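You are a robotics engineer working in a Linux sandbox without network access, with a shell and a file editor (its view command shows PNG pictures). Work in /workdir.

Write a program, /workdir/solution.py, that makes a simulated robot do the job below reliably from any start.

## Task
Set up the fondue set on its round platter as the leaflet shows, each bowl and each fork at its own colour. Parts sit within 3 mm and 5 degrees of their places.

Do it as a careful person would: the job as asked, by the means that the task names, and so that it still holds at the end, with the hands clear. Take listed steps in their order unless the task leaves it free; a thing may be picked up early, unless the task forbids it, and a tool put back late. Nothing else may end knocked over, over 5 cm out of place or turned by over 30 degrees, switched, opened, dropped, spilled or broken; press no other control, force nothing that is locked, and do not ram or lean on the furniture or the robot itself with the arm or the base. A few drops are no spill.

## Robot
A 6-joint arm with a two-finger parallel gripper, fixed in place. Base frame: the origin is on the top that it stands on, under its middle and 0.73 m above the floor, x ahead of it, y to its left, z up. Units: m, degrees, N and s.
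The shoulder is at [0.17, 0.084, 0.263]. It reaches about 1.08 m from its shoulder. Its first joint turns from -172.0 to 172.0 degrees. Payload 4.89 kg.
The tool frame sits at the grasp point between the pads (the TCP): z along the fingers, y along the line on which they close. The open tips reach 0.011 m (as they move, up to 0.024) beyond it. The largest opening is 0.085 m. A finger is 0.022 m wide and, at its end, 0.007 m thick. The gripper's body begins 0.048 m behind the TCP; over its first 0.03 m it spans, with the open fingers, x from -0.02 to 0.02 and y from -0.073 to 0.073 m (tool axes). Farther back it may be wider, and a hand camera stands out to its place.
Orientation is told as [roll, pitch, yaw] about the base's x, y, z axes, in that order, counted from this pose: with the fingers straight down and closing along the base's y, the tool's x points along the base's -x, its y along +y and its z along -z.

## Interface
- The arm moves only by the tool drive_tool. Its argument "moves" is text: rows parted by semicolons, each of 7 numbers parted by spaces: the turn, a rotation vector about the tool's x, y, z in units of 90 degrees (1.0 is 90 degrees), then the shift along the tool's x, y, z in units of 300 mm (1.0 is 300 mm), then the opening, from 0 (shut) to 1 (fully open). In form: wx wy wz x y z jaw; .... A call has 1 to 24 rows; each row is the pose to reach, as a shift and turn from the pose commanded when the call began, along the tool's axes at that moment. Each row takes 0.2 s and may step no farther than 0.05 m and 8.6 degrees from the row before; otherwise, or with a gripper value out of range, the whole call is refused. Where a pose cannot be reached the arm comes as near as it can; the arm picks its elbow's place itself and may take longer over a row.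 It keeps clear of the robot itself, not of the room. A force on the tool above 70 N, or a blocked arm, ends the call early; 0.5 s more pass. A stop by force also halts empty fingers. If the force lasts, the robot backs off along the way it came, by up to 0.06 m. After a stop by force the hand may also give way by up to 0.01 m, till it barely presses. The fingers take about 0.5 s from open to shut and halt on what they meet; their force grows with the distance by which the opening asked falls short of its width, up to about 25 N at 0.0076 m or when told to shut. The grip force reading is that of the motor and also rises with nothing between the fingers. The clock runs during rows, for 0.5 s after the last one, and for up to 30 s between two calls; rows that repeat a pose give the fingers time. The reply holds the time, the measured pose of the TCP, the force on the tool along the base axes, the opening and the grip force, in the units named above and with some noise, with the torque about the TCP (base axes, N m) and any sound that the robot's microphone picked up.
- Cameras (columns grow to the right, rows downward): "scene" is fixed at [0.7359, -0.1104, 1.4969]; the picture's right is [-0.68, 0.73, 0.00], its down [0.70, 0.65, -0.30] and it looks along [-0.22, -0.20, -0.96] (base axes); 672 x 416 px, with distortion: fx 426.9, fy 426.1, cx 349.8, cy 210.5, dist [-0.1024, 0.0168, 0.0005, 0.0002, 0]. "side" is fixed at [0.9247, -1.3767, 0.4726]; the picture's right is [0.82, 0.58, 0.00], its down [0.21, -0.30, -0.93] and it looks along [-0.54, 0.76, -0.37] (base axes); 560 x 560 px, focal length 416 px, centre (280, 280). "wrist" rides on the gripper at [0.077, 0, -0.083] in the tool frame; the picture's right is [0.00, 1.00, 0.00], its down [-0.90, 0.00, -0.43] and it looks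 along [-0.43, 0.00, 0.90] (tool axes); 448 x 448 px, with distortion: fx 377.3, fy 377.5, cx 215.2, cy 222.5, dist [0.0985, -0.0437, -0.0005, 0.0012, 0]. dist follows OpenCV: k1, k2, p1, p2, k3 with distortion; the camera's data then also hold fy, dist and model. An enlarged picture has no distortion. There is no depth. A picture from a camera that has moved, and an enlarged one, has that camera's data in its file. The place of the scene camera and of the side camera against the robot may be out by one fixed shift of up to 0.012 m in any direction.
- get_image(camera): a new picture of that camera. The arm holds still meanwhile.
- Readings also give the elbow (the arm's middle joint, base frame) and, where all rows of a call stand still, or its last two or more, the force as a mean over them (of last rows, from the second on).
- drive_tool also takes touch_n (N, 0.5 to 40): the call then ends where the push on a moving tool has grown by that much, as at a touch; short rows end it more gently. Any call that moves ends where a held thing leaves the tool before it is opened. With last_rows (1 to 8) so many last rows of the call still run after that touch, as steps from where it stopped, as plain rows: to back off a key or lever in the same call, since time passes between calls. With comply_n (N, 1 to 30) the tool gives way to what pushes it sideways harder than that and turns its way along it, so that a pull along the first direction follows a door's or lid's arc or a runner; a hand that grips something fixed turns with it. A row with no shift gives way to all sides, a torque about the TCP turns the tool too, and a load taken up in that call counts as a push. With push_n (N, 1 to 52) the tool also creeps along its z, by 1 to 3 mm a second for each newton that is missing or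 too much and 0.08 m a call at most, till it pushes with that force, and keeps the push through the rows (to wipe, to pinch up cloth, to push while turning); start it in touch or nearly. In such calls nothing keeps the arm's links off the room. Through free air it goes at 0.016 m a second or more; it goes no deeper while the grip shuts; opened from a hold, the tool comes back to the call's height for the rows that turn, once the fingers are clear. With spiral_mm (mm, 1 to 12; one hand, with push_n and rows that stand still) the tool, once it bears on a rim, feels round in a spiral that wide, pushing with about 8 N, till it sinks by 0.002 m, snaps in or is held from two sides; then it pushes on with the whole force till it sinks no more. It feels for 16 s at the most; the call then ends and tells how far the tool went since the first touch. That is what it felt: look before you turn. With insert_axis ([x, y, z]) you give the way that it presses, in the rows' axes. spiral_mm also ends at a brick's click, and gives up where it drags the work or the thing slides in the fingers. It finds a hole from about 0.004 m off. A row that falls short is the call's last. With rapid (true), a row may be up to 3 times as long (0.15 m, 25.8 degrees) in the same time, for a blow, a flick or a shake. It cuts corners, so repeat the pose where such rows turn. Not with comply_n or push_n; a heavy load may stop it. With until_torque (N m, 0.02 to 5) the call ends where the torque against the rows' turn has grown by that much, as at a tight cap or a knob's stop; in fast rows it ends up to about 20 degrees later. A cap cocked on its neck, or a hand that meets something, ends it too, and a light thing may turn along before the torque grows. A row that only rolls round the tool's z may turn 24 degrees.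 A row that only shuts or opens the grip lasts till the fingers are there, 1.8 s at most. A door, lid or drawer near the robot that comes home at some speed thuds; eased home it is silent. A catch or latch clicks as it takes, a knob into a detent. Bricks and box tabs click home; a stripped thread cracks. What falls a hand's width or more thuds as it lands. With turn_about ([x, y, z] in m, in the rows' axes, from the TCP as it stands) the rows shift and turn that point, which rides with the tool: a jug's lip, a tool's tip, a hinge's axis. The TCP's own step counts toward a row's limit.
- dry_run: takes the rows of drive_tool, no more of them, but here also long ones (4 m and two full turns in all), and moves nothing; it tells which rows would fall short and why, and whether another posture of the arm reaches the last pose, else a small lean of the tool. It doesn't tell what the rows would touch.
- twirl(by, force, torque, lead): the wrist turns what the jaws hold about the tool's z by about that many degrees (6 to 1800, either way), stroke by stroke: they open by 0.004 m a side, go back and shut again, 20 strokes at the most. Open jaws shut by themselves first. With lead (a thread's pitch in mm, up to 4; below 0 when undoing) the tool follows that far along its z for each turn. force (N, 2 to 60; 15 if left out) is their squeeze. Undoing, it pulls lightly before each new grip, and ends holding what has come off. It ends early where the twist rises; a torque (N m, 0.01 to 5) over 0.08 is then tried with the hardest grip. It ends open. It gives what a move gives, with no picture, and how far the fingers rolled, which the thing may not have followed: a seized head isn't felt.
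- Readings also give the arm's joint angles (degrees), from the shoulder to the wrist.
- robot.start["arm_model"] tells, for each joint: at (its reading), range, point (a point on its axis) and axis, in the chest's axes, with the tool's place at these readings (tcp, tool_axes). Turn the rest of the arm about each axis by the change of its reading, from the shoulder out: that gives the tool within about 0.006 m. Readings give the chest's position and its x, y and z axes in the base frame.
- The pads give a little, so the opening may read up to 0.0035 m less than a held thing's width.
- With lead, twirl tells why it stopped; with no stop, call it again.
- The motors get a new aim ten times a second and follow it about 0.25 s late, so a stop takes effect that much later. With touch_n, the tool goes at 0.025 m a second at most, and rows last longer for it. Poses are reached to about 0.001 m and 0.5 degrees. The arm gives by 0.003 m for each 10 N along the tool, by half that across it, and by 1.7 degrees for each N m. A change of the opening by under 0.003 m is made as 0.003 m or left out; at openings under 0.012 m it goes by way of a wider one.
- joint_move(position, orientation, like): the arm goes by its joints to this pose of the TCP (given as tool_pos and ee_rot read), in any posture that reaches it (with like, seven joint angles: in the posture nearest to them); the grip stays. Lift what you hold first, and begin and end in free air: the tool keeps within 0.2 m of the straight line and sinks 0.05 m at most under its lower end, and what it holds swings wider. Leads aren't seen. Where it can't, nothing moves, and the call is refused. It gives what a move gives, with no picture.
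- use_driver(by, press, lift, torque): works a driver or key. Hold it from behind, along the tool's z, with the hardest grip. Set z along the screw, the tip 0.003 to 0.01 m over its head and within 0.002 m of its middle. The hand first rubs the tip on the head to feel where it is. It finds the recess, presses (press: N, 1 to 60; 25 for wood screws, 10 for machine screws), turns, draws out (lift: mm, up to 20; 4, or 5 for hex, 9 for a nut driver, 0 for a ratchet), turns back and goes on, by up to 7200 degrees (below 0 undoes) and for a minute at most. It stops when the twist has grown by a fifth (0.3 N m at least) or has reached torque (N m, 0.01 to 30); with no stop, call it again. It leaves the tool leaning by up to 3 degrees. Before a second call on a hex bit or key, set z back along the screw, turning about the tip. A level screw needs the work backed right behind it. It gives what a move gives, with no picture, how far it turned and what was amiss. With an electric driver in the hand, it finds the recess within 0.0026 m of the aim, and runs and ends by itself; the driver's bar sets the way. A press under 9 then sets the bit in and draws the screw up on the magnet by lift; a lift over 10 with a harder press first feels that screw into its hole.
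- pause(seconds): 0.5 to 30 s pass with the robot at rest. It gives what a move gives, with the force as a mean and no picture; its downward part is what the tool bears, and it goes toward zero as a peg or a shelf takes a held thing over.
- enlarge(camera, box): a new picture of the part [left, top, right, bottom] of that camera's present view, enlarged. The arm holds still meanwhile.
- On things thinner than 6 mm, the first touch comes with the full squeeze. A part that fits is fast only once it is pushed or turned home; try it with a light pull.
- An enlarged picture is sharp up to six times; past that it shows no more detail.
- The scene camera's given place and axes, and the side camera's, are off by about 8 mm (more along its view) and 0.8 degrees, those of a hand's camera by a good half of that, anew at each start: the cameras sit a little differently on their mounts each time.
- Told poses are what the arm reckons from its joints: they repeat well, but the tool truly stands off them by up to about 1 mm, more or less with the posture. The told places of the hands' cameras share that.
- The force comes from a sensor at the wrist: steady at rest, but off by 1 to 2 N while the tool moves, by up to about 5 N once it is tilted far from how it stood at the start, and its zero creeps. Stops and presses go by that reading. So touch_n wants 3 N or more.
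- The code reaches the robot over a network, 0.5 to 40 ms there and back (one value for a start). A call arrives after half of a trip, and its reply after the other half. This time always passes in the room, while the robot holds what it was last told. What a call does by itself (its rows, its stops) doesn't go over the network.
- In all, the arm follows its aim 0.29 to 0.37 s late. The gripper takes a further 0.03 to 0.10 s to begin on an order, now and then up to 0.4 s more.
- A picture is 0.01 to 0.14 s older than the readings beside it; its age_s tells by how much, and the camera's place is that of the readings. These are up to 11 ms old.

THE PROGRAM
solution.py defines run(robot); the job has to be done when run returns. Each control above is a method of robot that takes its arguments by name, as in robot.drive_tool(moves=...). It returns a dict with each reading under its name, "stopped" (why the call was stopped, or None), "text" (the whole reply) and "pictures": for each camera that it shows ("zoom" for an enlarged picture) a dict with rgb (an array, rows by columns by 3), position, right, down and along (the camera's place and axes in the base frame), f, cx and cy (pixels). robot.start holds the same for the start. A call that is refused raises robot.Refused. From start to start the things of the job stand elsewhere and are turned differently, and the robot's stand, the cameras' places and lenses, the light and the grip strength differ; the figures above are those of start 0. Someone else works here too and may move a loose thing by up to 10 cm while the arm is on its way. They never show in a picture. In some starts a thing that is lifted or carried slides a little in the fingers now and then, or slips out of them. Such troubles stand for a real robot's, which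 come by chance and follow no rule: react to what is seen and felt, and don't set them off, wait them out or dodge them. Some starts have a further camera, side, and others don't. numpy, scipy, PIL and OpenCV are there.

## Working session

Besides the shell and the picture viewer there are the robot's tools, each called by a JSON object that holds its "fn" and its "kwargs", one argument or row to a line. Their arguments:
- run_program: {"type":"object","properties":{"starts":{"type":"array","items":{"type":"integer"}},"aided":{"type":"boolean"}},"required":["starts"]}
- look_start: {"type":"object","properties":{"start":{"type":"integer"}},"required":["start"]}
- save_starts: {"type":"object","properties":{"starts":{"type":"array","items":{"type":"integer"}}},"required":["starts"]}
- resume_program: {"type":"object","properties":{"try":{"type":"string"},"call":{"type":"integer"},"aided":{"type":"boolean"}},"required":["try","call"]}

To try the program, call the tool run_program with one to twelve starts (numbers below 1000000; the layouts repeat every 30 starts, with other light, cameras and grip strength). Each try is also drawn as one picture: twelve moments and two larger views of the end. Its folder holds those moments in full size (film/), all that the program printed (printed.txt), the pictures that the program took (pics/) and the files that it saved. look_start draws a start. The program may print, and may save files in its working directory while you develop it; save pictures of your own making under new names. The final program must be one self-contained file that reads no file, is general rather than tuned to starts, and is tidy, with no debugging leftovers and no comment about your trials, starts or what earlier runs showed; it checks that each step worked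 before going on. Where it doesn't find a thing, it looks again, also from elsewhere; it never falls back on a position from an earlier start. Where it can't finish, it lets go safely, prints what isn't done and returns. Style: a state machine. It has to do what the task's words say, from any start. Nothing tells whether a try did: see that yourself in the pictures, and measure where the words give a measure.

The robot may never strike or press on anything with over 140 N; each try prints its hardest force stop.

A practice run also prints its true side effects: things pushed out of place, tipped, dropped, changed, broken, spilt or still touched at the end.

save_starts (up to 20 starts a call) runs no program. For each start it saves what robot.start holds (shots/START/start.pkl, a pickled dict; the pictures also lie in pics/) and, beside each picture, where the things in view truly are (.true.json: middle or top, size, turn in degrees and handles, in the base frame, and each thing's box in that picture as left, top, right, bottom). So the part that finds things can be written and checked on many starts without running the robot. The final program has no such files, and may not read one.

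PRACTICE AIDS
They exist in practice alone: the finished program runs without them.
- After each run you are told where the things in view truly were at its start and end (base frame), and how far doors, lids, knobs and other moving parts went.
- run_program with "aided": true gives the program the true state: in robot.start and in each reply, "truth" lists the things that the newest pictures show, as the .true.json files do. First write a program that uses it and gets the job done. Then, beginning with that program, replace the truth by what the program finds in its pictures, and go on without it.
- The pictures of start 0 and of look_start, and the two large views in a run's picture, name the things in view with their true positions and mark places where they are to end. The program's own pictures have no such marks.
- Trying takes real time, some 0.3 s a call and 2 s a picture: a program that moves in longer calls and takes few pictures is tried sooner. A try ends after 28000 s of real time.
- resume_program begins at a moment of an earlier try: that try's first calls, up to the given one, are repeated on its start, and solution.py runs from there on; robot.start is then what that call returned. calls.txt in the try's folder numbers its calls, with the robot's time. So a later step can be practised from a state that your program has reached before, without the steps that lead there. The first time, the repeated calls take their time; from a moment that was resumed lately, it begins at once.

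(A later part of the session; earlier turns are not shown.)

```bash
cd /workdir && cat src/h_task.py
```

```text
# ------------------------------------------------------------------ moving among the things and looking at them

class Worker:
    """The arm and its camera, with what they know of the table and of the part in the hand."""

    def __init__(self, robot):
        self.robot, self.arm, self.scene = robot, Arm(robot), Scene()
        self.camera = Camera(inverse(self.arm.pose) @ told_pose(robot.start["pictures"]["wrist"]))
        self.part = None
        self.in_hand = None
        self.held_gap = 0.0

    def picture(self):
        view = View(self.robot.get_image(camera="wrist")["pictures"]["wrist"], self.arm.gap, self.camera)
        self.arm.correct_aim()
        if self.in_hand is not None:
            self.part.pose = view.tool @ self.in_hand
        return view

    def close_up(self, view, point):
        middle = np.clip(view.project(point), 40, np.array(view.rgb.shape[1::-1]) - 40).astype(int)
        box = [int(value) for value in (*(middle - 40), *(middle + 40))]
        return View(self.robot.enlarge(camera="wrist", box=box)["pictures"]["zoom"], self.arm.gap, self.camera)

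    @property
    def load(self):
        return None if self.in_hand is None else (self.part.kind, self.in_hand)

    def space(self):
        return self.scene.space(self.part) if self.load else self.scene.space()

    def way_to(self, pose):
        return find_way(self.space(), self.arm.aim, pose, self.arm.gap, self.load)

    def travel(self, pose):
        way = self.way_to(pose)
        if way is None:
            raise Setback("there is no free way")
        self.arm.move(*way)

    def way_to_viewpoint(self, target, distance, yaw, pitch):
        """The way to a new place as near the wished viewpoint as there is room, or None.

        With a part in the hand, the pitch is kept and the camera looks over the part.
        """
        def cost(change):
            return abs(change[0]) / 40 + abs(change[1]) / 20 + abs(change[2] - 1) / 0.15

        arm, space = self.arm, self.space()
        leans, above = ([0], 0.3) if self.load else (range(-45, 31, 15), 0.0)
        changes = sorted(itertools.product(range(-180, 180, 20), leans, (1, 0.85, 1.15, 0.7, 1.4)), key=cost)
        poses = (self.camera.viewpoint(target, distance * factor, yaw + turn, pitch + lean, above)
                 for turn, lean, factor in changes)
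        poses = (pose for pose in poses
                 if norm((pose - arm.aim)[:3, 3]) > 0.03 and space.room([pose], arm.gap, self.load) > 0.016)
        return next(filter(None, map(self.way_to, itertools.islice(poses, 4))), None)

    def look(self, target, distance, yaws, pitch=25):
        """Pictures of the target, one for each yaw that there is room for."""
        views = []
        for yaw in yaws:
            if way := self.way_to_viewpoint(target, distance, yaw, pitch):
                self.arm.move(*way)
                views.append(self.picture())
        if not views:
            raise Setback("there is no place to look from")
        return views

    def look_from_two_sides(self, thing, distance):
        if thing.kind == "fork":
            return self.look(thing.top, 0.2, azimuth(thing.position) + np.array([90, -90]), 0)
        return self.look(thing.middle, distance, azimuth(thing.position) + np.array([-45, 20]), 10)

    def confirm(self, thing, views):
        if not self.scene.follow(thing, views):
            thing.in_doubt = True
            raise Setback(f"the {thing.name} is not where it was seen")

    def watch(self, part, views):
        """Takes one more picture of the part; the pictures since it last moved place a large part together."""
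        before = part.middle
        views = [*views, self.picture()]
        self.confirm(part, views[-1:])
        if part.kind not in LARGE or norm(part.middle - before) > 0.006:
            return views[-1:]
        self.confirm(part, views)
        return views

    def shut_fingers(self):
        self.arm.set_opening(0)
        self.held_gap = self.arm.gap
        if abs(self.held_gap - GRIPS[self.part.kind][0]) > 0.0045:
            raise Setback(f"the fingers did not shut on the {self.part.name} as they should")

    def is_holding(self):
        return self.in_hand is not None and abs(self.arm.gap - self.held_gap) < 0.004

    def measure_hold(self, view):
        if self.part.kind == "fork":
            return self.scene.fork_in_hand(self.part, view, self.close_up(view, apply(self.part.pose, 0.012 * UP)))
        return self.scene.in_hand(self.part, view)

    def check_hold(self, needed=0.25):
        """Measures how the part sits in the fingers now; returns the picture taken for it."""
        part = self.part
        if not self.is_holding():
            raise Setback(f"the {part.name} has left the fingers")
        view = self.picture()
        pose, rating = self.measure_hold(view)
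        if rating < max(needed, 0.45):
            part.pose = self.scene.search_hand(part, view)
            other, other_rating = self.measure_hold(view)
            pose, rating = (other, other_rating) if other_rating > rating + 0.08 else (pose, rating)
        if rating < needed:
            raise Setback(f"the {part.name} does not show in the fingers as expected")
        part.pose, self.in_hand = pose, inverse(view.tool) @ pose
        return [view]

    def rise(self, height):
        pose = shifted(self.arm.aim, height * UP)
        if posture(pose) is not None:
            self.arm.move(pose, step=height / 3)

    def withdraw(self):
        """Draws the hand back from whatever it is at."""
        self.rise(0.012)
        space = self.scene.space(self.part)
        ends = [backed_off(self.arm.aim, 0.06), shifted(self.arm.aim, 0.06 * UP), self.arm.aim]
        self.arm.move(max(ends, key=lambda pose: min(space.room([pose], self.arm.gap), 0.01)), step=0.02)


# ------------------------------------------------------------------ the job

# The shoulder swings through the place of the forks. Their rack has to be drawn at least so far ahead
# for the arm to work at the platter, to reach out to the large parts, and to stretch out fully.
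RACK_STOPS = (0.295, 0.38, 0.41)
HOOK_LEAN = 65.0
# A fork set down in the middle of its tube falls aslant. Set flat against the wall, it stays upright.
AT_WALL = frame((0, 0.004, 0))
MOST_TRIES, MOST_STRAIGHTENINGS, MOST_SETBACKS = 7, 5, 40

State = enum.Enum("State", "FIND_RACK FIND_PLATTER CALIBRATE SURVEY CHOOSE PULL_RACK APPROACH GRASP LIFT CARRY "
                           "LOWER INSERT RELEASE CHECK TURN_POT STRAIGHTEN RECOVER RETURN_RACK FINISH DONE")


class Job(Worker):
    """The state machine: each state is the method of its name and returns the next state."""

    def __init__(self, robot):
        super().__init__(robot)
        self.rack_views, self.platter_views, self.part_views = [], [], []
        self.grip = self.turn = self.spot = self.origin = None
        self.rack_goal, self.pulled = RACK_STOPS[0], 0.0
        self.setbacks = self.setbacks_in_hold = self.straightenings = 0
        self.inspected = self.given_up = False

    def run(self):
        state = State.FIND_RACK
        while state is not State.DONE:
            state = self.step(state)

    def step(self, state):
        try:
            return getattr(self, state.name.lower())()
        except (Setback, self.robot.Refused) as setback:
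            print(f"{state.name}: {setback}")
            self.setbacks += 1
            self.given_up |= self.setbacks > MOST_SETBACKS
            return State.RECOVER if self.setbacks <= MOST_SETBACKS + 4 else State.FINISH
< truncated lines 220-413 >
...), self.scene.rack):
            x, y, _ = apply(back, part.position)
            radius = SOLIDS[part.kind][0][2]
            if not part.placed and 0 < x < TRAY[1] + self.pull_needed() + radius + 0.01 and abs(y) < TRAY[3] + radius:
                found.append(part)
        return found

    # -------------------------------------------------------------- making room for the shoulder

    def at_rack(self, ahead, height):
        return self.scene.rack.pose @ hand_pose((ahead, 0, height), 0, HOOK_LEAN)

    def pull_rack(self):
        """Hooks the finger tips over the rack, between the forks, and draws it ahead with its tray."""
        arm, rack = self.arm, self.scene.rack
        self.travel(self.at_rack(0.10, 0.14))
        arm.set_opening(0.052)
        self.confirm(rack, [self.picture()])
        arm.move(self.at_rack(0.05, 0.094), rest=0)
        if arm.feel(self.at_rack(-0.014, 0.094), 6, 0.005):
            raise Setback("the fingers met something above the rack")
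        if not arm.feel(self.at_rack(-0.014, 0.07)) or abs(arm.aim[2, 3] - 0.081) > 0.006:
            raise Setback("the fingers did not come down on the rack")
        distance, ahead = self.pull_needed() + 0.003, rack.pose[:3, 0]
        arm.shift((distance + 0.008) * ahead, step=0.004)
        self.pulled += distance
        self.scene.put(rack, shifted(rack.pose, distance * ahead))
        arm.shift(0.012 * UP, step=0.01)
        arm.shift(0.09 * ahead + 0.02 * UP)
        self.doubt(self.tray, 0.22)
        return State.SURVEY

    def return_rack(self):
        """Pushes the rack and its tray back to where they stood."""
        arm, rack = self.arm, self.scene.rack
        self.part = self.grip = None
        if self.pulled < 0.015:
            return State.FINISH
        views = self.look(self.tray, 0.4, [0])
        if not (self.scene.follow(rack, views) or self.scene.search(rack, views, rack.position, 0.15, LIKELY)):
            raise Setback("the rack does not show")
        before, back = rack.position.copy(), -rack.pose[:3, 0]
        self.travel(self.at_rack(0.09, 0.10))
        arm.set_opening(0.07)
        arm.move(self.at_rack(0.055, 0.05), step=0.02, rest=0)
        arm.feel(self.at_rack(0.02, 0.05))
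        start = arm.aim[:3, 3]
        arm.feel(shifted(arm.aim, (self.pulled + 0.002) * back), 20, 0.005)
        self.scene.put(rack, shifted(rack.pose, arm.aim[:3, 3] - start))
        arm.shift(-0.05 * back + 0.03 * UP)
        self.scene.follow(rack, self.look(self.tray, 0.4, [0]), (0.012,))
        self.pulled -= (rack.position - before) @ back
        if self.pulled > 0.03:
            raise Setback("the rack did not go all the way back")
        return State.FINISH

    # -------------------------------------------------------------- setting one part

    def approach(self):
        """Brings the open fingers over the part, following it if it has moved."""
        part, scene = self.part, self.scene
        opening, views = GRIPS[part.kind][1], []
        if part.kind in LARGE:
            views = self.look_from_two_sides(part, 0.36)
            self.confirm(part, views)
        for _ in range(3):
            self.grip = choose_grip(scene.space(part), part, self.goal, self.arm.aim)[1]
            if self.grip is None:
                raise Setback(f"there is no room to take hold of the {part.name}")
            planned = part.pose @ self.grip
            self.travel(backed_off(planned, APPROACH))
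            self.arm.set_opening(opening)
            views = self.part_views = self.watch(part, views)
            pose = part.pose @ self.grip
            if norm((pose - planned)[:3, 3]) < 0.008 and room_to_work(scene.space(part), pose, opening, 0.07) > -0.001:
                return State.GRASP
        raise Setback(f"the {part.name} keeps showing somewhere else")

    def grasp(self):
        """Goes in by touch and shuts the fingers on the part."""
        part, arm = self.part, self.arm
        pose = part.pose @ self.grip
        arm.move(backed_off(pose, 0.04), step=0.02, rest=0)
        if arm.feel(pose, 5, 0.005):
            raise Setback(f"the fingers met something on their way to the {part.name}")
        view = self.picture() if part.kind == "fork" else self.watch(part, self.part_views)[-1]
        if norm((part.pose @ self.grip - pose)[:3, 3]) > 0.004:
            raise Setback(f"the {part.name} is not between the fingers")
        self.shut_fingers()
        self.origin, self.setbacks_in_hold = part.pose, 0
        self.in_hand, part.placed = inverse(view.tool) @ part.pose, False
        return State.LIFT

    def lift(self):
        """Lifts the part clear and makes sure that it has come along."""
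        self.arm.shift((0.075 if self.part.kind == "fork" else 0.045) * UP, step=0.015)
        self.check_hold()
        return State.CARRY

    def has_platter_stayed(self, views):
        """Follows the platter, unless the held part hides it."""
        scene = self.scene
        return not scene.is_in_sight(scene.platter, views) or scene.follow(scene.platter, views, (0.0025, 0.008))

    def look_back_at_platter(self):
        """Finds the platter from a place where the held part does not hide it; tells whether it has stayed."""
        scene, before, across = self.scene, self.scene.platter.position, self.arm.aim[:3, 0]
        views = self.look(before + 0.05 * UP, 0.45, [azimuth(-across)], np.degrees(np.arcsin(across[2])))
        if not (scene.follow(scene.platter, views) or scene.search(scene.platter, views, before, 0.13, LIKELY)):
            raise Setback("the platter does not show")
        return norm(scene.platter.position - before) < 0.005

    def carry(self):
        """Brings the part over its goal and makes sure that the goal is still there."""
        part, scene, has_stayed = self.part, self.scene, False
        self.check_hold()
        for _ in range(4):
            self.turn = choose_release(scene.space(part), part.kind, self.in_hand, self.goal, self.arm.aim)[1]
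            if self.turn is None and self.spot is None:
                self.spot = self.origin
                return State.CARRY
            self.turn = self.turn or 0
            self.travel(shifted(self.setting_pose(), 0.08 * UP))
            views = self.check_hold()
            if self.spot is not None or (
                    (has_stayed or scene.is_in_sight(scene.platter, views)) and self.has_platter_stayed(views)):
                return State.INSERT if part.kind == "fork" else State.LOWER
            has_stayed = self.look_back_at_platter()
        raise Setback("the platter keeps showing somewhere else")

    def line_up(self, height):
        """Brings the held part to the height over its goal; tells whether the goal has stayed where it was."""
        for _ in range(4):
            self.arm.move(shifted(self.setting_pose(), height * UP), step=0.02)
            is_fork_at_tube = self.part.kind == "fork" and self.spot is None
            views = self.check_hold(SURE) if is_fork_at_tube else self.check_hold()
            if self.spot is None and not self.has_platter_stayed(views):
                return False
            if norm(shifted(self.setting_pose(), height * UP)[:3, 3] - self.arm.aim[:3, 3]) < 0.003:
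                break
        return True

    def lower(self):
        """Sets the part down by touch, and tries again if it stops too high or aside."""
        arm, part = self.arm, self.part
        for allowed in (0.003, 0.009, 0.009):
            if not self.line_up(0.016):
                arm.shift(0.06 * UP)
                return State.CARRY
            target = self.setting_pose()
            arm.move(shifted(target, 0.013 * UP), rest=1)
            touched = arm.feel(shifted(target, -0.012 * UP))
            views = self.check_hold()
            if self.spot is not None and touched:
                return State.RELEASE
            stayed = self.has_platter_stayed(views)
            sideways, high = self.errors(part)[:2]
            if touched and stayed and sideways < 0.004 and high < allowed:
                return State.RELEASE
            arm.shift(0.016 * UP, step=0.008)
            self.check_hold()
        raise Setback(f"the {part.name} does not go down into its place")

    def insert(self):
        """Feeds the fork into its tube, or back into its slot."""
        arm = self.arm
        for aside in (0, 0, 0.0015, -0.0015):
            if not self.line_up(0.067):
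                arm.shift(0.04 * UP)
                return State.CARRY
            self.grip, self.straightenings = inverse(self.part.pose) @ arm.aim, 0
            target = self.set_pose @ frame((0, aside, 0)) @ self.grip
            arm.move(shifted(target, 0.066 * UP), rest=1)
            arm.feel(shifted(target, 0.004 * UP))
            if arm.aim[2, 3] < target[2, 3] + 0.008 and self.stand_fork():
                return State.RELEASE
            arm.shift((target[2, 3] + 0.067 - arm.aim[2, 3]) * UP, step=0.01)
            self.check_hold()
        raise Setback(f"the {self.part.name} does not go into its tube")

    def stand_fork(self):
        """Brings the fork to the wall of its tube and lowers it; tells whether it met the floor."""
        arm = self.arm
        target = self.set_pose @ (AT_WALL if self.spot is None else frame()) @ self.grip
        arm.move(shifted(target, (arm.aim[2, 3] - target[2, 3]) * UP), step=0.002, turn=1)
        return arm.feel(shifted(arm.aim, -0.012 * UP), step=0.0015)

    def release(self):
        """Lets go and backs off."""
        if self.spot is None or self.part.kind == "fork":
            self.part.pose = self.set_pose
        self.arm.set_opening(GRIPS[self.part.kind][1])
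        self.in_hand = None
        self.arm.move(backed_off(self.arm.aim, APPROACH), step=0.02)
        return State.CHECK

    def is_plainly_well(self, views):
        part, scene = self.part, self.scene
        if part.kind in (*LARGE, "fork") or not scene.follow(part, views):
            return False
        return self.spot is not None or (scene.follow(scene.platter, views) and self.sits_well(part, 0))

    def check(self):
        """Looks at the part from where the hand is, and from two more places unless all is plainly well."""
        part, set_at = self.part, self.part.pose
        views = [] if part.kind in (*LARGE, "fork") else [self.picture()]
        if not self.is_plainly_well(views):
            part.pose = set_at
            views += self.look_from_two_sides(part, 0.3)
            if self.spot is None:
                self.confirm(self.scene.platter, views)
            self.confirm(part, views)
        if self.given_up:
            return State.RETURN_RACK
        if self.spot is not None:
            return State.CHOOSE
        if part.kind == "fork" and self.straightenings < MOST_STRAIGHTENINGS and not self.sits_well(part, 0):
            return State.STRAIGHTEN if self.errors(part)[0] < 0.02 else State.CHOOSE
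        part.placed = self.sits_well(part, 1 if part.kind == "fork" else (part.tries - 1) / 3)
        if part.kind == "pot" and not part.placed and (self.errors(part) < [0.002, 0.003, 3, 8]).all():
            return State.TURN_POT
        return State.CHOOSE

    def straighten(self):
        """Takes a fork that leans in its tube by the cap and stands it up again."""
        arm, pose = self.arm, self.part.pose @ self.grip
        self.straightenings += 1
        self.travel(backed_off(pose, APPROACH))
        if arm.feel(pose, 5, 0.005):
            raise Setback(f"the fingers met something on their way to the {self.part.name}")
        self.shut_fingers()
        arm.shift(0.004 * UP, step=0.002)
        self.stand_fork()
        return State.RELEASE

    def turn_pot(self):
        """Shuts the fingers about the place where the handle should be, which turns the pot on its stand."""
        arm, opening = self.arm, 0.066
        self.part.tries += 1
        grip = hand_pose(apply(POT_HANDLE, 0.06 * UP) + 0.012 * UP, 180)
        self.travel(backed_off(self.goal @ grip, APPROACH))
        arm.set_opening(opening)
        self.confirm(self.scene.platter, [self.picture()])
        if arm.feel(self.goal @ grip, 5, 0.005):
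            raise Setback("the fingers met something on their way to the pot's handle")
        arm.set_opening(0.021)
        arm.set_opening(opening)
        arm.move(backed_off(arm.aim, APPROACH), step=0.02)
        self.part.pose = self.set_pose
        return State.CHECK

    # -------------------------------------------------------------- after a setback, and at the end

    def recover(self):
        """Gets the hand clear, then goes on with what it still holds or looks at the things again."""
        arm, part, scene = self.arm, self.part, self.scene
        arm.move()
        if self.is_holding():
            self.setbacks_in_hold += 1
            if self.setbacks_in_hold < 6 and self.setbacks < MOST_SETBACKS + 2:
                if self.setbacks_in_hold >= (3 if part.kind == "fork" else 2) or self.given_up:
                    self.spot = self.origin
                    part.failed_grips.append((self.origin @ self.grip)[:3, :3])
                self.rise(0.03)
                return State.CARRY
            arm.feel(shifted(arm.aim, -arm.aim[2, 3] * UP))
        if self.in_hand is not None:
            below = middle_of(part.kind, arm.pose @ self.in_hand) * [1, 1, 0]
            part.pose = spun(yaw_of(arm.pose @ self.in_hand), below + scene.level_under(below) * UP)
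            self.in_hand = None
        elif self.grip is not None:
            part.failed_grips.append((part.pose @ self.grip)[:3, :3])
        self.grip = None
        if part:
            part.in_doubt = True
            arm.set_opening(GRIPS[part.kind][1])
        self.withdraw()
        if scene.rack.pose is None or not self.rack_views:
            return State.FINISH if self.given_up else State.FIND_RACK
        if scene.platter.pose is None or len(self.platter_views) < 6:
            return State.FINISH if self.given_up else State.FIND_PLATTER
        self.doubt(arm.aim[:3, 3], 0.2)
        return State.RETURN_RACK if self.given_up else State.SURVEY

    def finish(self):
        """Lets go of what is still held, clears the hand and tells what is not done."""
        try:
            if self.in_hand is not None:
                self.arm.feel(shifted(self.arm.aim, -self.arm.aim[2, 3] * UP))
                self.arm.set_opening(GRIPS[self.part.kind][1])
            self.withdraw()
        except (Setback, self.robot.Refused) as setback:
            print(f"The hand could not be drawn back: {setback}")
        undone = [f"the {part.name} is not in its place" for part in self.scene.parts if not part.placed]
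        if self.pulled > 0.03:
            undone.append("the forks' rack is not back where it stood")
        print("Not done: " + "; ".join(undone) if undone else "The fondue set is set up.")
        return State.DONE


def run(robot):
    Job(robot).run()
```

```bash
cd /workdir && sed -n 185,385p src/h_task.py
```

```text
    @property
    def set_pose(self):
        return self.goal @ spun(self.turn)

    def setting_pose(self):
        """The tool pose that puts the part, as last seen in the fingers, on its goal."""
        return self.set_pose @ inverse(self.part.pose) @ self.arm.aim

    def errors(self, part):
        """How far the part, or a fork's cap, is from its place: sideways, in height, in lean and in turn."""
        goal, point = self.scene.goal(part), top_of if part.kind == "fork" else middle_of
        offset = point(part.kind, part.pose) - point(part.kind, goal)
        turn = wrap(yaw_of(part.pose) - yaw_of(goal), SYMMETRY[part.kind]) if part.kind in ("stand", "pot") else 0.0
        return np.array([norm(offset[:2]), abs(offset[2]), tilt_of(part.pose), abs(turn)])

    def sits_well(self, part, leeway):
        """Whether the part is in its place; leeway goes from 0 (strict) to 1 (only just)."""
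        if part.kind == "fork":
            strict, loose = [0.0048, 0.005, 2.5, 1], [0.011, 0.005, 4.5, 1]
        else:
            strict, loose = [0.002, 0.003, 3.0, 1.2], [0.003, 0.0035, 4.5, 3.0]
        return (self.errors(part) < np.add(strict, min(leeway, 1) * np.subtract(loose, strict))).all()

    # -------------------------------------------------------------- getting to know the table

    def find_rack(self):
        """Looks over the table, from one place after another, till the forks' rack shows."""
        scene = self.scene
        self.arm.shift(max(0.35 - self.arm.aim[2, 3], 0) * UP, step=0.04)
        for target in np.array([(0.36, -0.12, 0), (0.36, 0.15, 0), (0.55, -0.1, 0), (0.42, -0.25, 0), (0.2, 0.35, 0)]):
            views = self.look(target, 0.6, [0])
            if scene.search(scene.rack, views, target, 0.3, LIKELY):
                scene.search_rack(views)
                views += self.look(self.tray, 0.48, [-40, 10])
                if scene.follow(scene.rack, views[1:], (0.012,)) or scene.follow(scene.rack, views[-1:], (0.012,)):
                    self.rack_views = views
                    return State.FIND_PLATTER
        scene.rack.pose = None
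        return self.give_up("the forks' rack was not found")

    def find_platter(self):
        """Looks around the rack till the platter shows."""
        for bearing, yaw in ((-95, -70), (-95, -20), (-60, -40), (95, 60), (0, 0), (-115, -70)):
            target = self.tray + polar(0.33, bearing)
            self.platter_views = self.look(target, 0.6, [yaw], 5)
            if self.scene.search(self.scene.platter, self.platter_views, target, 0.3):
                return State.CALIBRATE
        return self.give_up("the platter was not found")

    def calibrate(self):
        """Learns the camera's errors from several pictures of the platter, and finds the leaflet."""
        scene, views = self.scene, self.platter_views
        for distance, yaw, pitch in ((0.45, -90, 0), (0.35, -150, -10), (0.33, -30, 25), (0.3, 10, 45), (0.5, 180, -5)):
            views += self.look(scene.platter.position + 0.05 * UP, distance, [yaw], pitch)
        scene.calibrate(self.camera, views)
        if min(scene.rate(scene.platter, scene.platter.pose, [view])[0] for view in views[1:]) < SURE:
            self.camera.error, scene.platter.pose = np.zeros(6), None
            raise Setback("the pictures of the platter do not agree")
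        for bearing in (180, -130, 130):
            if scene.search_leaflet(views):
                break
            views += self.look(scene.platter.position + polar(0.15, bearing), 0.55, [bearing], 0)
        for view in self.rack_views:
            view.maps.clear()
        scene.follow(scene.rack, self.rack_views, (0.012,))
        scene.search_rack(self.rack_views)
        self.search_parts(self.rack_views[1:], self.tray, 0.25)
        return State.SURVEY

    def search_parts(self, views, centre, span):
        """Looks in the pictures for everything that is in doubt, the plainly coloured things first."""
        scene = self.scene
        for thing in sorted(scene.things, key=lambda thing: thing.name in ("burner", "white bowl")):
            if not thing.in_doubt:
                continue
            if thing.pose is None:
                scene.search(thing, views, centre, span)
            elif scene.is_in_sight(thing, views) and scene.follow(thing, views, (0.005, 0.012)):
                thing.placed &= self.bears_a_part(thing) or self.sits_well(thing, 1)
            elif thing.looks and norm((thing.position - centre)[:2]) < span + 0.1 * thing.looks:
                thing.placed &= not scene.search(thing, views, centre, span)

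    def bears_a_part(self, thing):
        above = dict(burner="top", top="stand", stand="pot", pot="ring").get(thing.kind)
        return thing not in self.scene.parts or any(part.placed for part in self.scene.of_kind(above))

    def survey(self):
        """Looks for the first thing in doubt: where it was, then farther around, then all over the table."""
        scene = self.scene
        thing = next((thing for thing in scene.things if thing.in_doubt), None)
        if thing is None:
            return State.CHOOSE
        middle = scene.platter.position
        beyond = azimuth(middle - self.tray)
        places = [(place, 0.5, 0.27) for place in (
            middle + polar(0.35, beyond + 10), self.tray, middle + polar(0.35, beyond + 45),
            middle + polar(0.35, beyond - 25), middle, middle + polar(0.25, beyond + 100), self.tray,
            middle + polar(0.45, beyond + 10))]
        if thing.pose is not None:
            last = self.tray if thing is scene.rack else thing.position * [1, 1, 0]
            size = 0.45 if thing.kind in ("platter", "rack", "pot", "fork") else 0.33
            places = [(last + thing.middle[2] * UP, size, 0.13), (last, 0.45, 0.2)] + places
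        if thing.placed and thing.looks >= 2:
            thing.in_doubt = False
            return State.SURVEY
        if thing.looks >= len(places):
            return self.give_up(f"the {thing.name} was not found")
        target, distance, span = places[thing.looks]
        yaw = azimuth(target) + (-10, 50, -70)[thing.looks % 3]
        for other in scene.things:
            other.looks += other is thing or other.pose is None
        self.search_parts(self.look(target, distance, [yaw - 30, yaw + 30], 15), target, span)
        return State.SURVEY

    def doubt(self, point, distance):
        for thing in self.scene.known():
            is_held = thing is self.part and self.in_hand is not None
            if norm((thing.position - point)[:2]) < distance and not is_held and not (
                    thing.kind == "fork" and thing is not self.part and not thing.placed) and not (
                    thing.placed and self.bears_a_part(thing)):
                thing.in_doubt = True

    # -------------------------------------------------------------- deciding what comes next

    def choose(self):
        """Picks the next part of the leaflet's present step, or first makes room for it."""
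        scene = self.scene
        self.part = self.spot = self.grip = None
        due = next((left for step in scene.steps if (left := [part for part in step if not part.placed])), None)
        if due is None:
            if self.inspected:
                return State.RETURN_RACK
            self.inspected = True
            self.doubt(scene.platter.position, 0.15)
            return State.SURVEY
        if max(part.tries for part in due) >= MOST_TRIES:
            return self.give_up(f"the {due[0].kind} could not be set in its place")
        if due[0].kind in (*LARGE, "fork"):
            self.rack_goal = max(self.rack_goal, RACK_STOPS[1])
        if self.pull_needed() > 0.008:
            if not self.strays():
                return State.PULL_RACK
            if self.pick(self.strays(), to_park=True):
                return State.APPROACH
        elif self.pick(due) or self.pick(self.neighbours(due), to_park=True):
            return State.APPROACH
        elif self.rack_goal < RACK_STOPS[-1]:
            self.rack_goal = RACK_STOPS[RACK_STOPS.index(self.rack_goal) + 1]
            return State.CHOOSE
        self.part = due[0]
        self.part.tries += 1
        raise Setback(f"there is no room to take hold of the {self.part.name} or what is in its way")

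    def pick(self, parts, to_park=False):
        """Settles on the part that is best to take hold of, and on a spot if it is only to be put aside."""
        scene, best = self.scene, -np.inf
        for part in parts:
            for spot in scene.free_spots(part, self.platter_views)[:25] if to_park else [None]:
                goal = scene.goal(part) if spot is None else spot
                score, grip = choose_grip(scene.space(part), part, goal, self.arm.aim)
                if score - part.tries > best:
                    best, self.part, self.spot = score - part.tries, part, spot
                if grip is not None:
                    break
        if self.part is not None and not to_park:
            self.part.tries += 1
        return self.part is not None

    def pull_needed(self):
        return self.rack_goal - self.scene.rack.position[0]

    def neighbours(self, parts):
        return [other for other in self.scene.parts if not other.placed and other.kind != "fork" and any(
            other is not part and norm((other.position - part.position)[:2]) < EXTENT[part.kind] + 0.05
            for part in parts)]

    def strays(self):
        """The parts that the tray would shove along rather than carry."""
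        back, found = inverse(self.scene.rack.pose), []
        for part in self.scene.known(self.scene.platter, *self.scene.borne_by(self.scene.rack), self.scene.rack):
            x, y, _ = apply(back, part.position)
            radius = SOLIDS[part.kind][0][2]
            if not part.placed and 0 < x < TRAY[1] + self.pull_needed() + radius + 0.01 and abs(y) < TRAY[3] + radius:
                found.append(part)
        return found

    # -------------------------------------------------------------- making room for the shoulder

    def at_rack(self, ahead, height):
        return self.scene.rack.pose @ hand_pose((ahead, 0, height), 0, HOOK_LEAN)

    def pull_rack(self):
        """Hooks the finger tips over the rack, between the forks, and draws it ahead with its tray."""
        arm, rack = self.arm, self.scene.rack
        self.travel(self.at_rack(0.10, 0.14))
        arm.set_opening(0.052)
        self.confirm(rack, [self.picture()])
        arm.move(self.at_rack(0.05, 0.094), rest=0)
        if arm.feel(self.at_rack(-0.014, 0.094), 6, 0.005):
            raise Setback("the fingers met something above the rack")
```

```bash
cd /workdir && ls runs/031_start124 && grep -n "" runs/031_start124/trace.txt | awk -F: '{ $1=""; print }' | grep -n -i -E "rack|survey|blue fork|yellow fork" | head -70 | cut -c1-220
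```

```text
calls.txt
film
film.png
log.pkl
pics
printed.txt
solution.py
states.pkl
trace.txt
1:    0 FIND_RACK cpu 1.4 rack [ 253. -149.    0.] yaw -0.1 pulled 0.000
4:   20 SURVEY    cpu11.6 doubt  
5:   24 SURVEY    cpu 0.0 doubt  
7:   24 PULL_RACK cpu 0.2 rack [ 298. -149.    0.] yaw -0.0 pulled 0.050
8:   34 SURVEY    cpu 1.1 doubt  
9:   38 SURVEY    cpu 0.0 doubt  
75:  198 PULL_RACK cpu 0.1 rack [ 383. -149.    0.] yaw -0.1 pulled 0.136
76:  208 SURVEY    cpu 0.2 doubt  
77:  212 SURVEY    cpu 0.0 doubt  
168:  558 CHOOSE    cpu 0.1 blue fork [395.3 -93.5   8.3] t0.0 gap 25.1 [vs truth [ 1.3 -4.5  0.3] y0.0 t3]
169: APPROACH  there is no room to take hold of the blue fork
170:  558 APPROACH  cpu 0.3 blue fork [396.8 -95.3   8.4] t3.2 gap 25.1 [vs truth [ 0.7 -0.2  0.2] y0.0 t3] lean [ -2. -15.] yaw -187
171:  561 RECOVER   cpu 0.0 blue fork [396.8 -95.3   8.4] t3.2 gap 25.1 [vs truth [ 0.7 -0.2  0.2] y0.0 t3]
172:  565 SURVEY    cpu 0.4 doubt  
173:  569 SURVEY    cpu 0.0 doubt  
176:  569 PULL_RACK cpu 0.1 rack [ 413. -156.    0.] yaw -6.9 pulled 0.162
177:  578 SURVEY    cpu 0.2 doubt  
178:  582 SURVEY    cpu 0.0 doubt  
179: CHOOSE  there is no room to take hold of the blue fork or what is in its way
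180:  582 CHOOSE    cpu 0.0 blue fork [422.6 -97.6   8. ] t3.2 gap 52.1 [vs truth [-3.4  0.4 -0.2] y0.0 t3]
181:  582 RECOVER   cpu 0.0 blue fork [422.6 -97.6   8. ] t3.2 gap 25.1 [vs truth [-3.4  0.4 -0.2] y0.0 t3]
182:  586 SURVEY    cpu 0.5 doubt  
183:  590 SURVEY    cpu 0.0 doubt  
184: CHOOSE  there is no room to take hold of the blue fork or what is in its way
185:  590 CHOOSE    cpu 0.0 blue fork [420.3 -96.9   7.9] t3.1 gap 25.1 [vs truth [-0.   0.2 -0.3] y0.0 t3]
186:  590 RECOVER   cpu 0.0 blue fork [420.3 -96.9   7.9] t3.1 gap 25.1 [vs truth [-0.   0.2 -0.3] y0.0 t3]
187:  594 SURVEY    cpu 0.4 doubt  
188:  598 SURVEY    cpu 0.0 doubt  
189: CHOOSE  there is no room to take hold of the blue fork or what is in its way
190:  598 CHOOSE    cpu 0.0 blue fork [420.9 -96.6   8.6] t2.9 gap 25.1 [vs truth [0.3 0.2 0.5] y0.0 t3]
191:  598 RECOVER   cpu 0.0 blue fork [420.9 -96.6   8.6] t2.9 gap 25.1 [vs truth [0.3 0.2 0.5] y0.0 t3]
192:  602 SURVEY    cpu 0.5 doubt  
193:  606 SURVEY    cpu 0.0 doubt  
194: CHOOSE  there is no room to take hold of the blue fork or what is in its way
195:  606 CHOOSE    cpu 0.0 blue fork [420.7 -97.5   8.8] t3.1 gap 25.1 [vs truth [ 0.1 -0.2  0.7] y0.0 t3]
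196:  606 RECOVER   cpu 0.0 blue fork [420.7 -97.5   8.8] t3.1 gap 25.1 [vs truth [ 0.1 -0.2  0.7] y0.0 t3]
197:  610 SURVEY    cpu 0.5 doubt  
198:  614 SURVEY    cpu 0.0 doubt  
199: CHOOSE  there is no room to take hold of the blue fork or what is in its way
200:  614 CHOOSE    cpu 0.0 blue fork [422.3 -97.3   8.1] t2.9 gap 25.1 [vs truth [ 0.9 -0.1 -0. ] y0.0 t3]
201:  614 RECOVER   cpu 0.0 blue fork [422.3 -97.3   8.1] t2.9 gap 25.1 [vs truth [ 0.9 -0.1 -0. ] y0.0 t3]
202:  618 SURVEY    cpu 0.5 doubt  
203:  622 SURVEY    cpu 0.0 doubt  
204: CHOOSE  there is no room to take hold of the blue fork or what is in its way
205:  622 CHOOSE    cpu 0.0 blue fork [420.2 -97.    7.8] t3.1 gap 25.1 [vs truth [-0.2  0.2 -0.4] y0.0 t3]
206:  622 RECOVER   cpu 0.0 blue fork [420.2 -97.    7.8] t3.1 gap 25.1 [vs truth [-0.2  0.2 -0.4] y0.0 t3]
207:  626 SURVEY    cpu 0.4 doubt  
208:  630 SURVEY    cpu 0.0 doubt  
211:  630 RETURN_RACK cpu 0.3 rack [ 253. -136.    0.] yaw -7.1 pulled -0.001
212: Not done  the blue fork is not in its place; the yellow fork is not in its place
```

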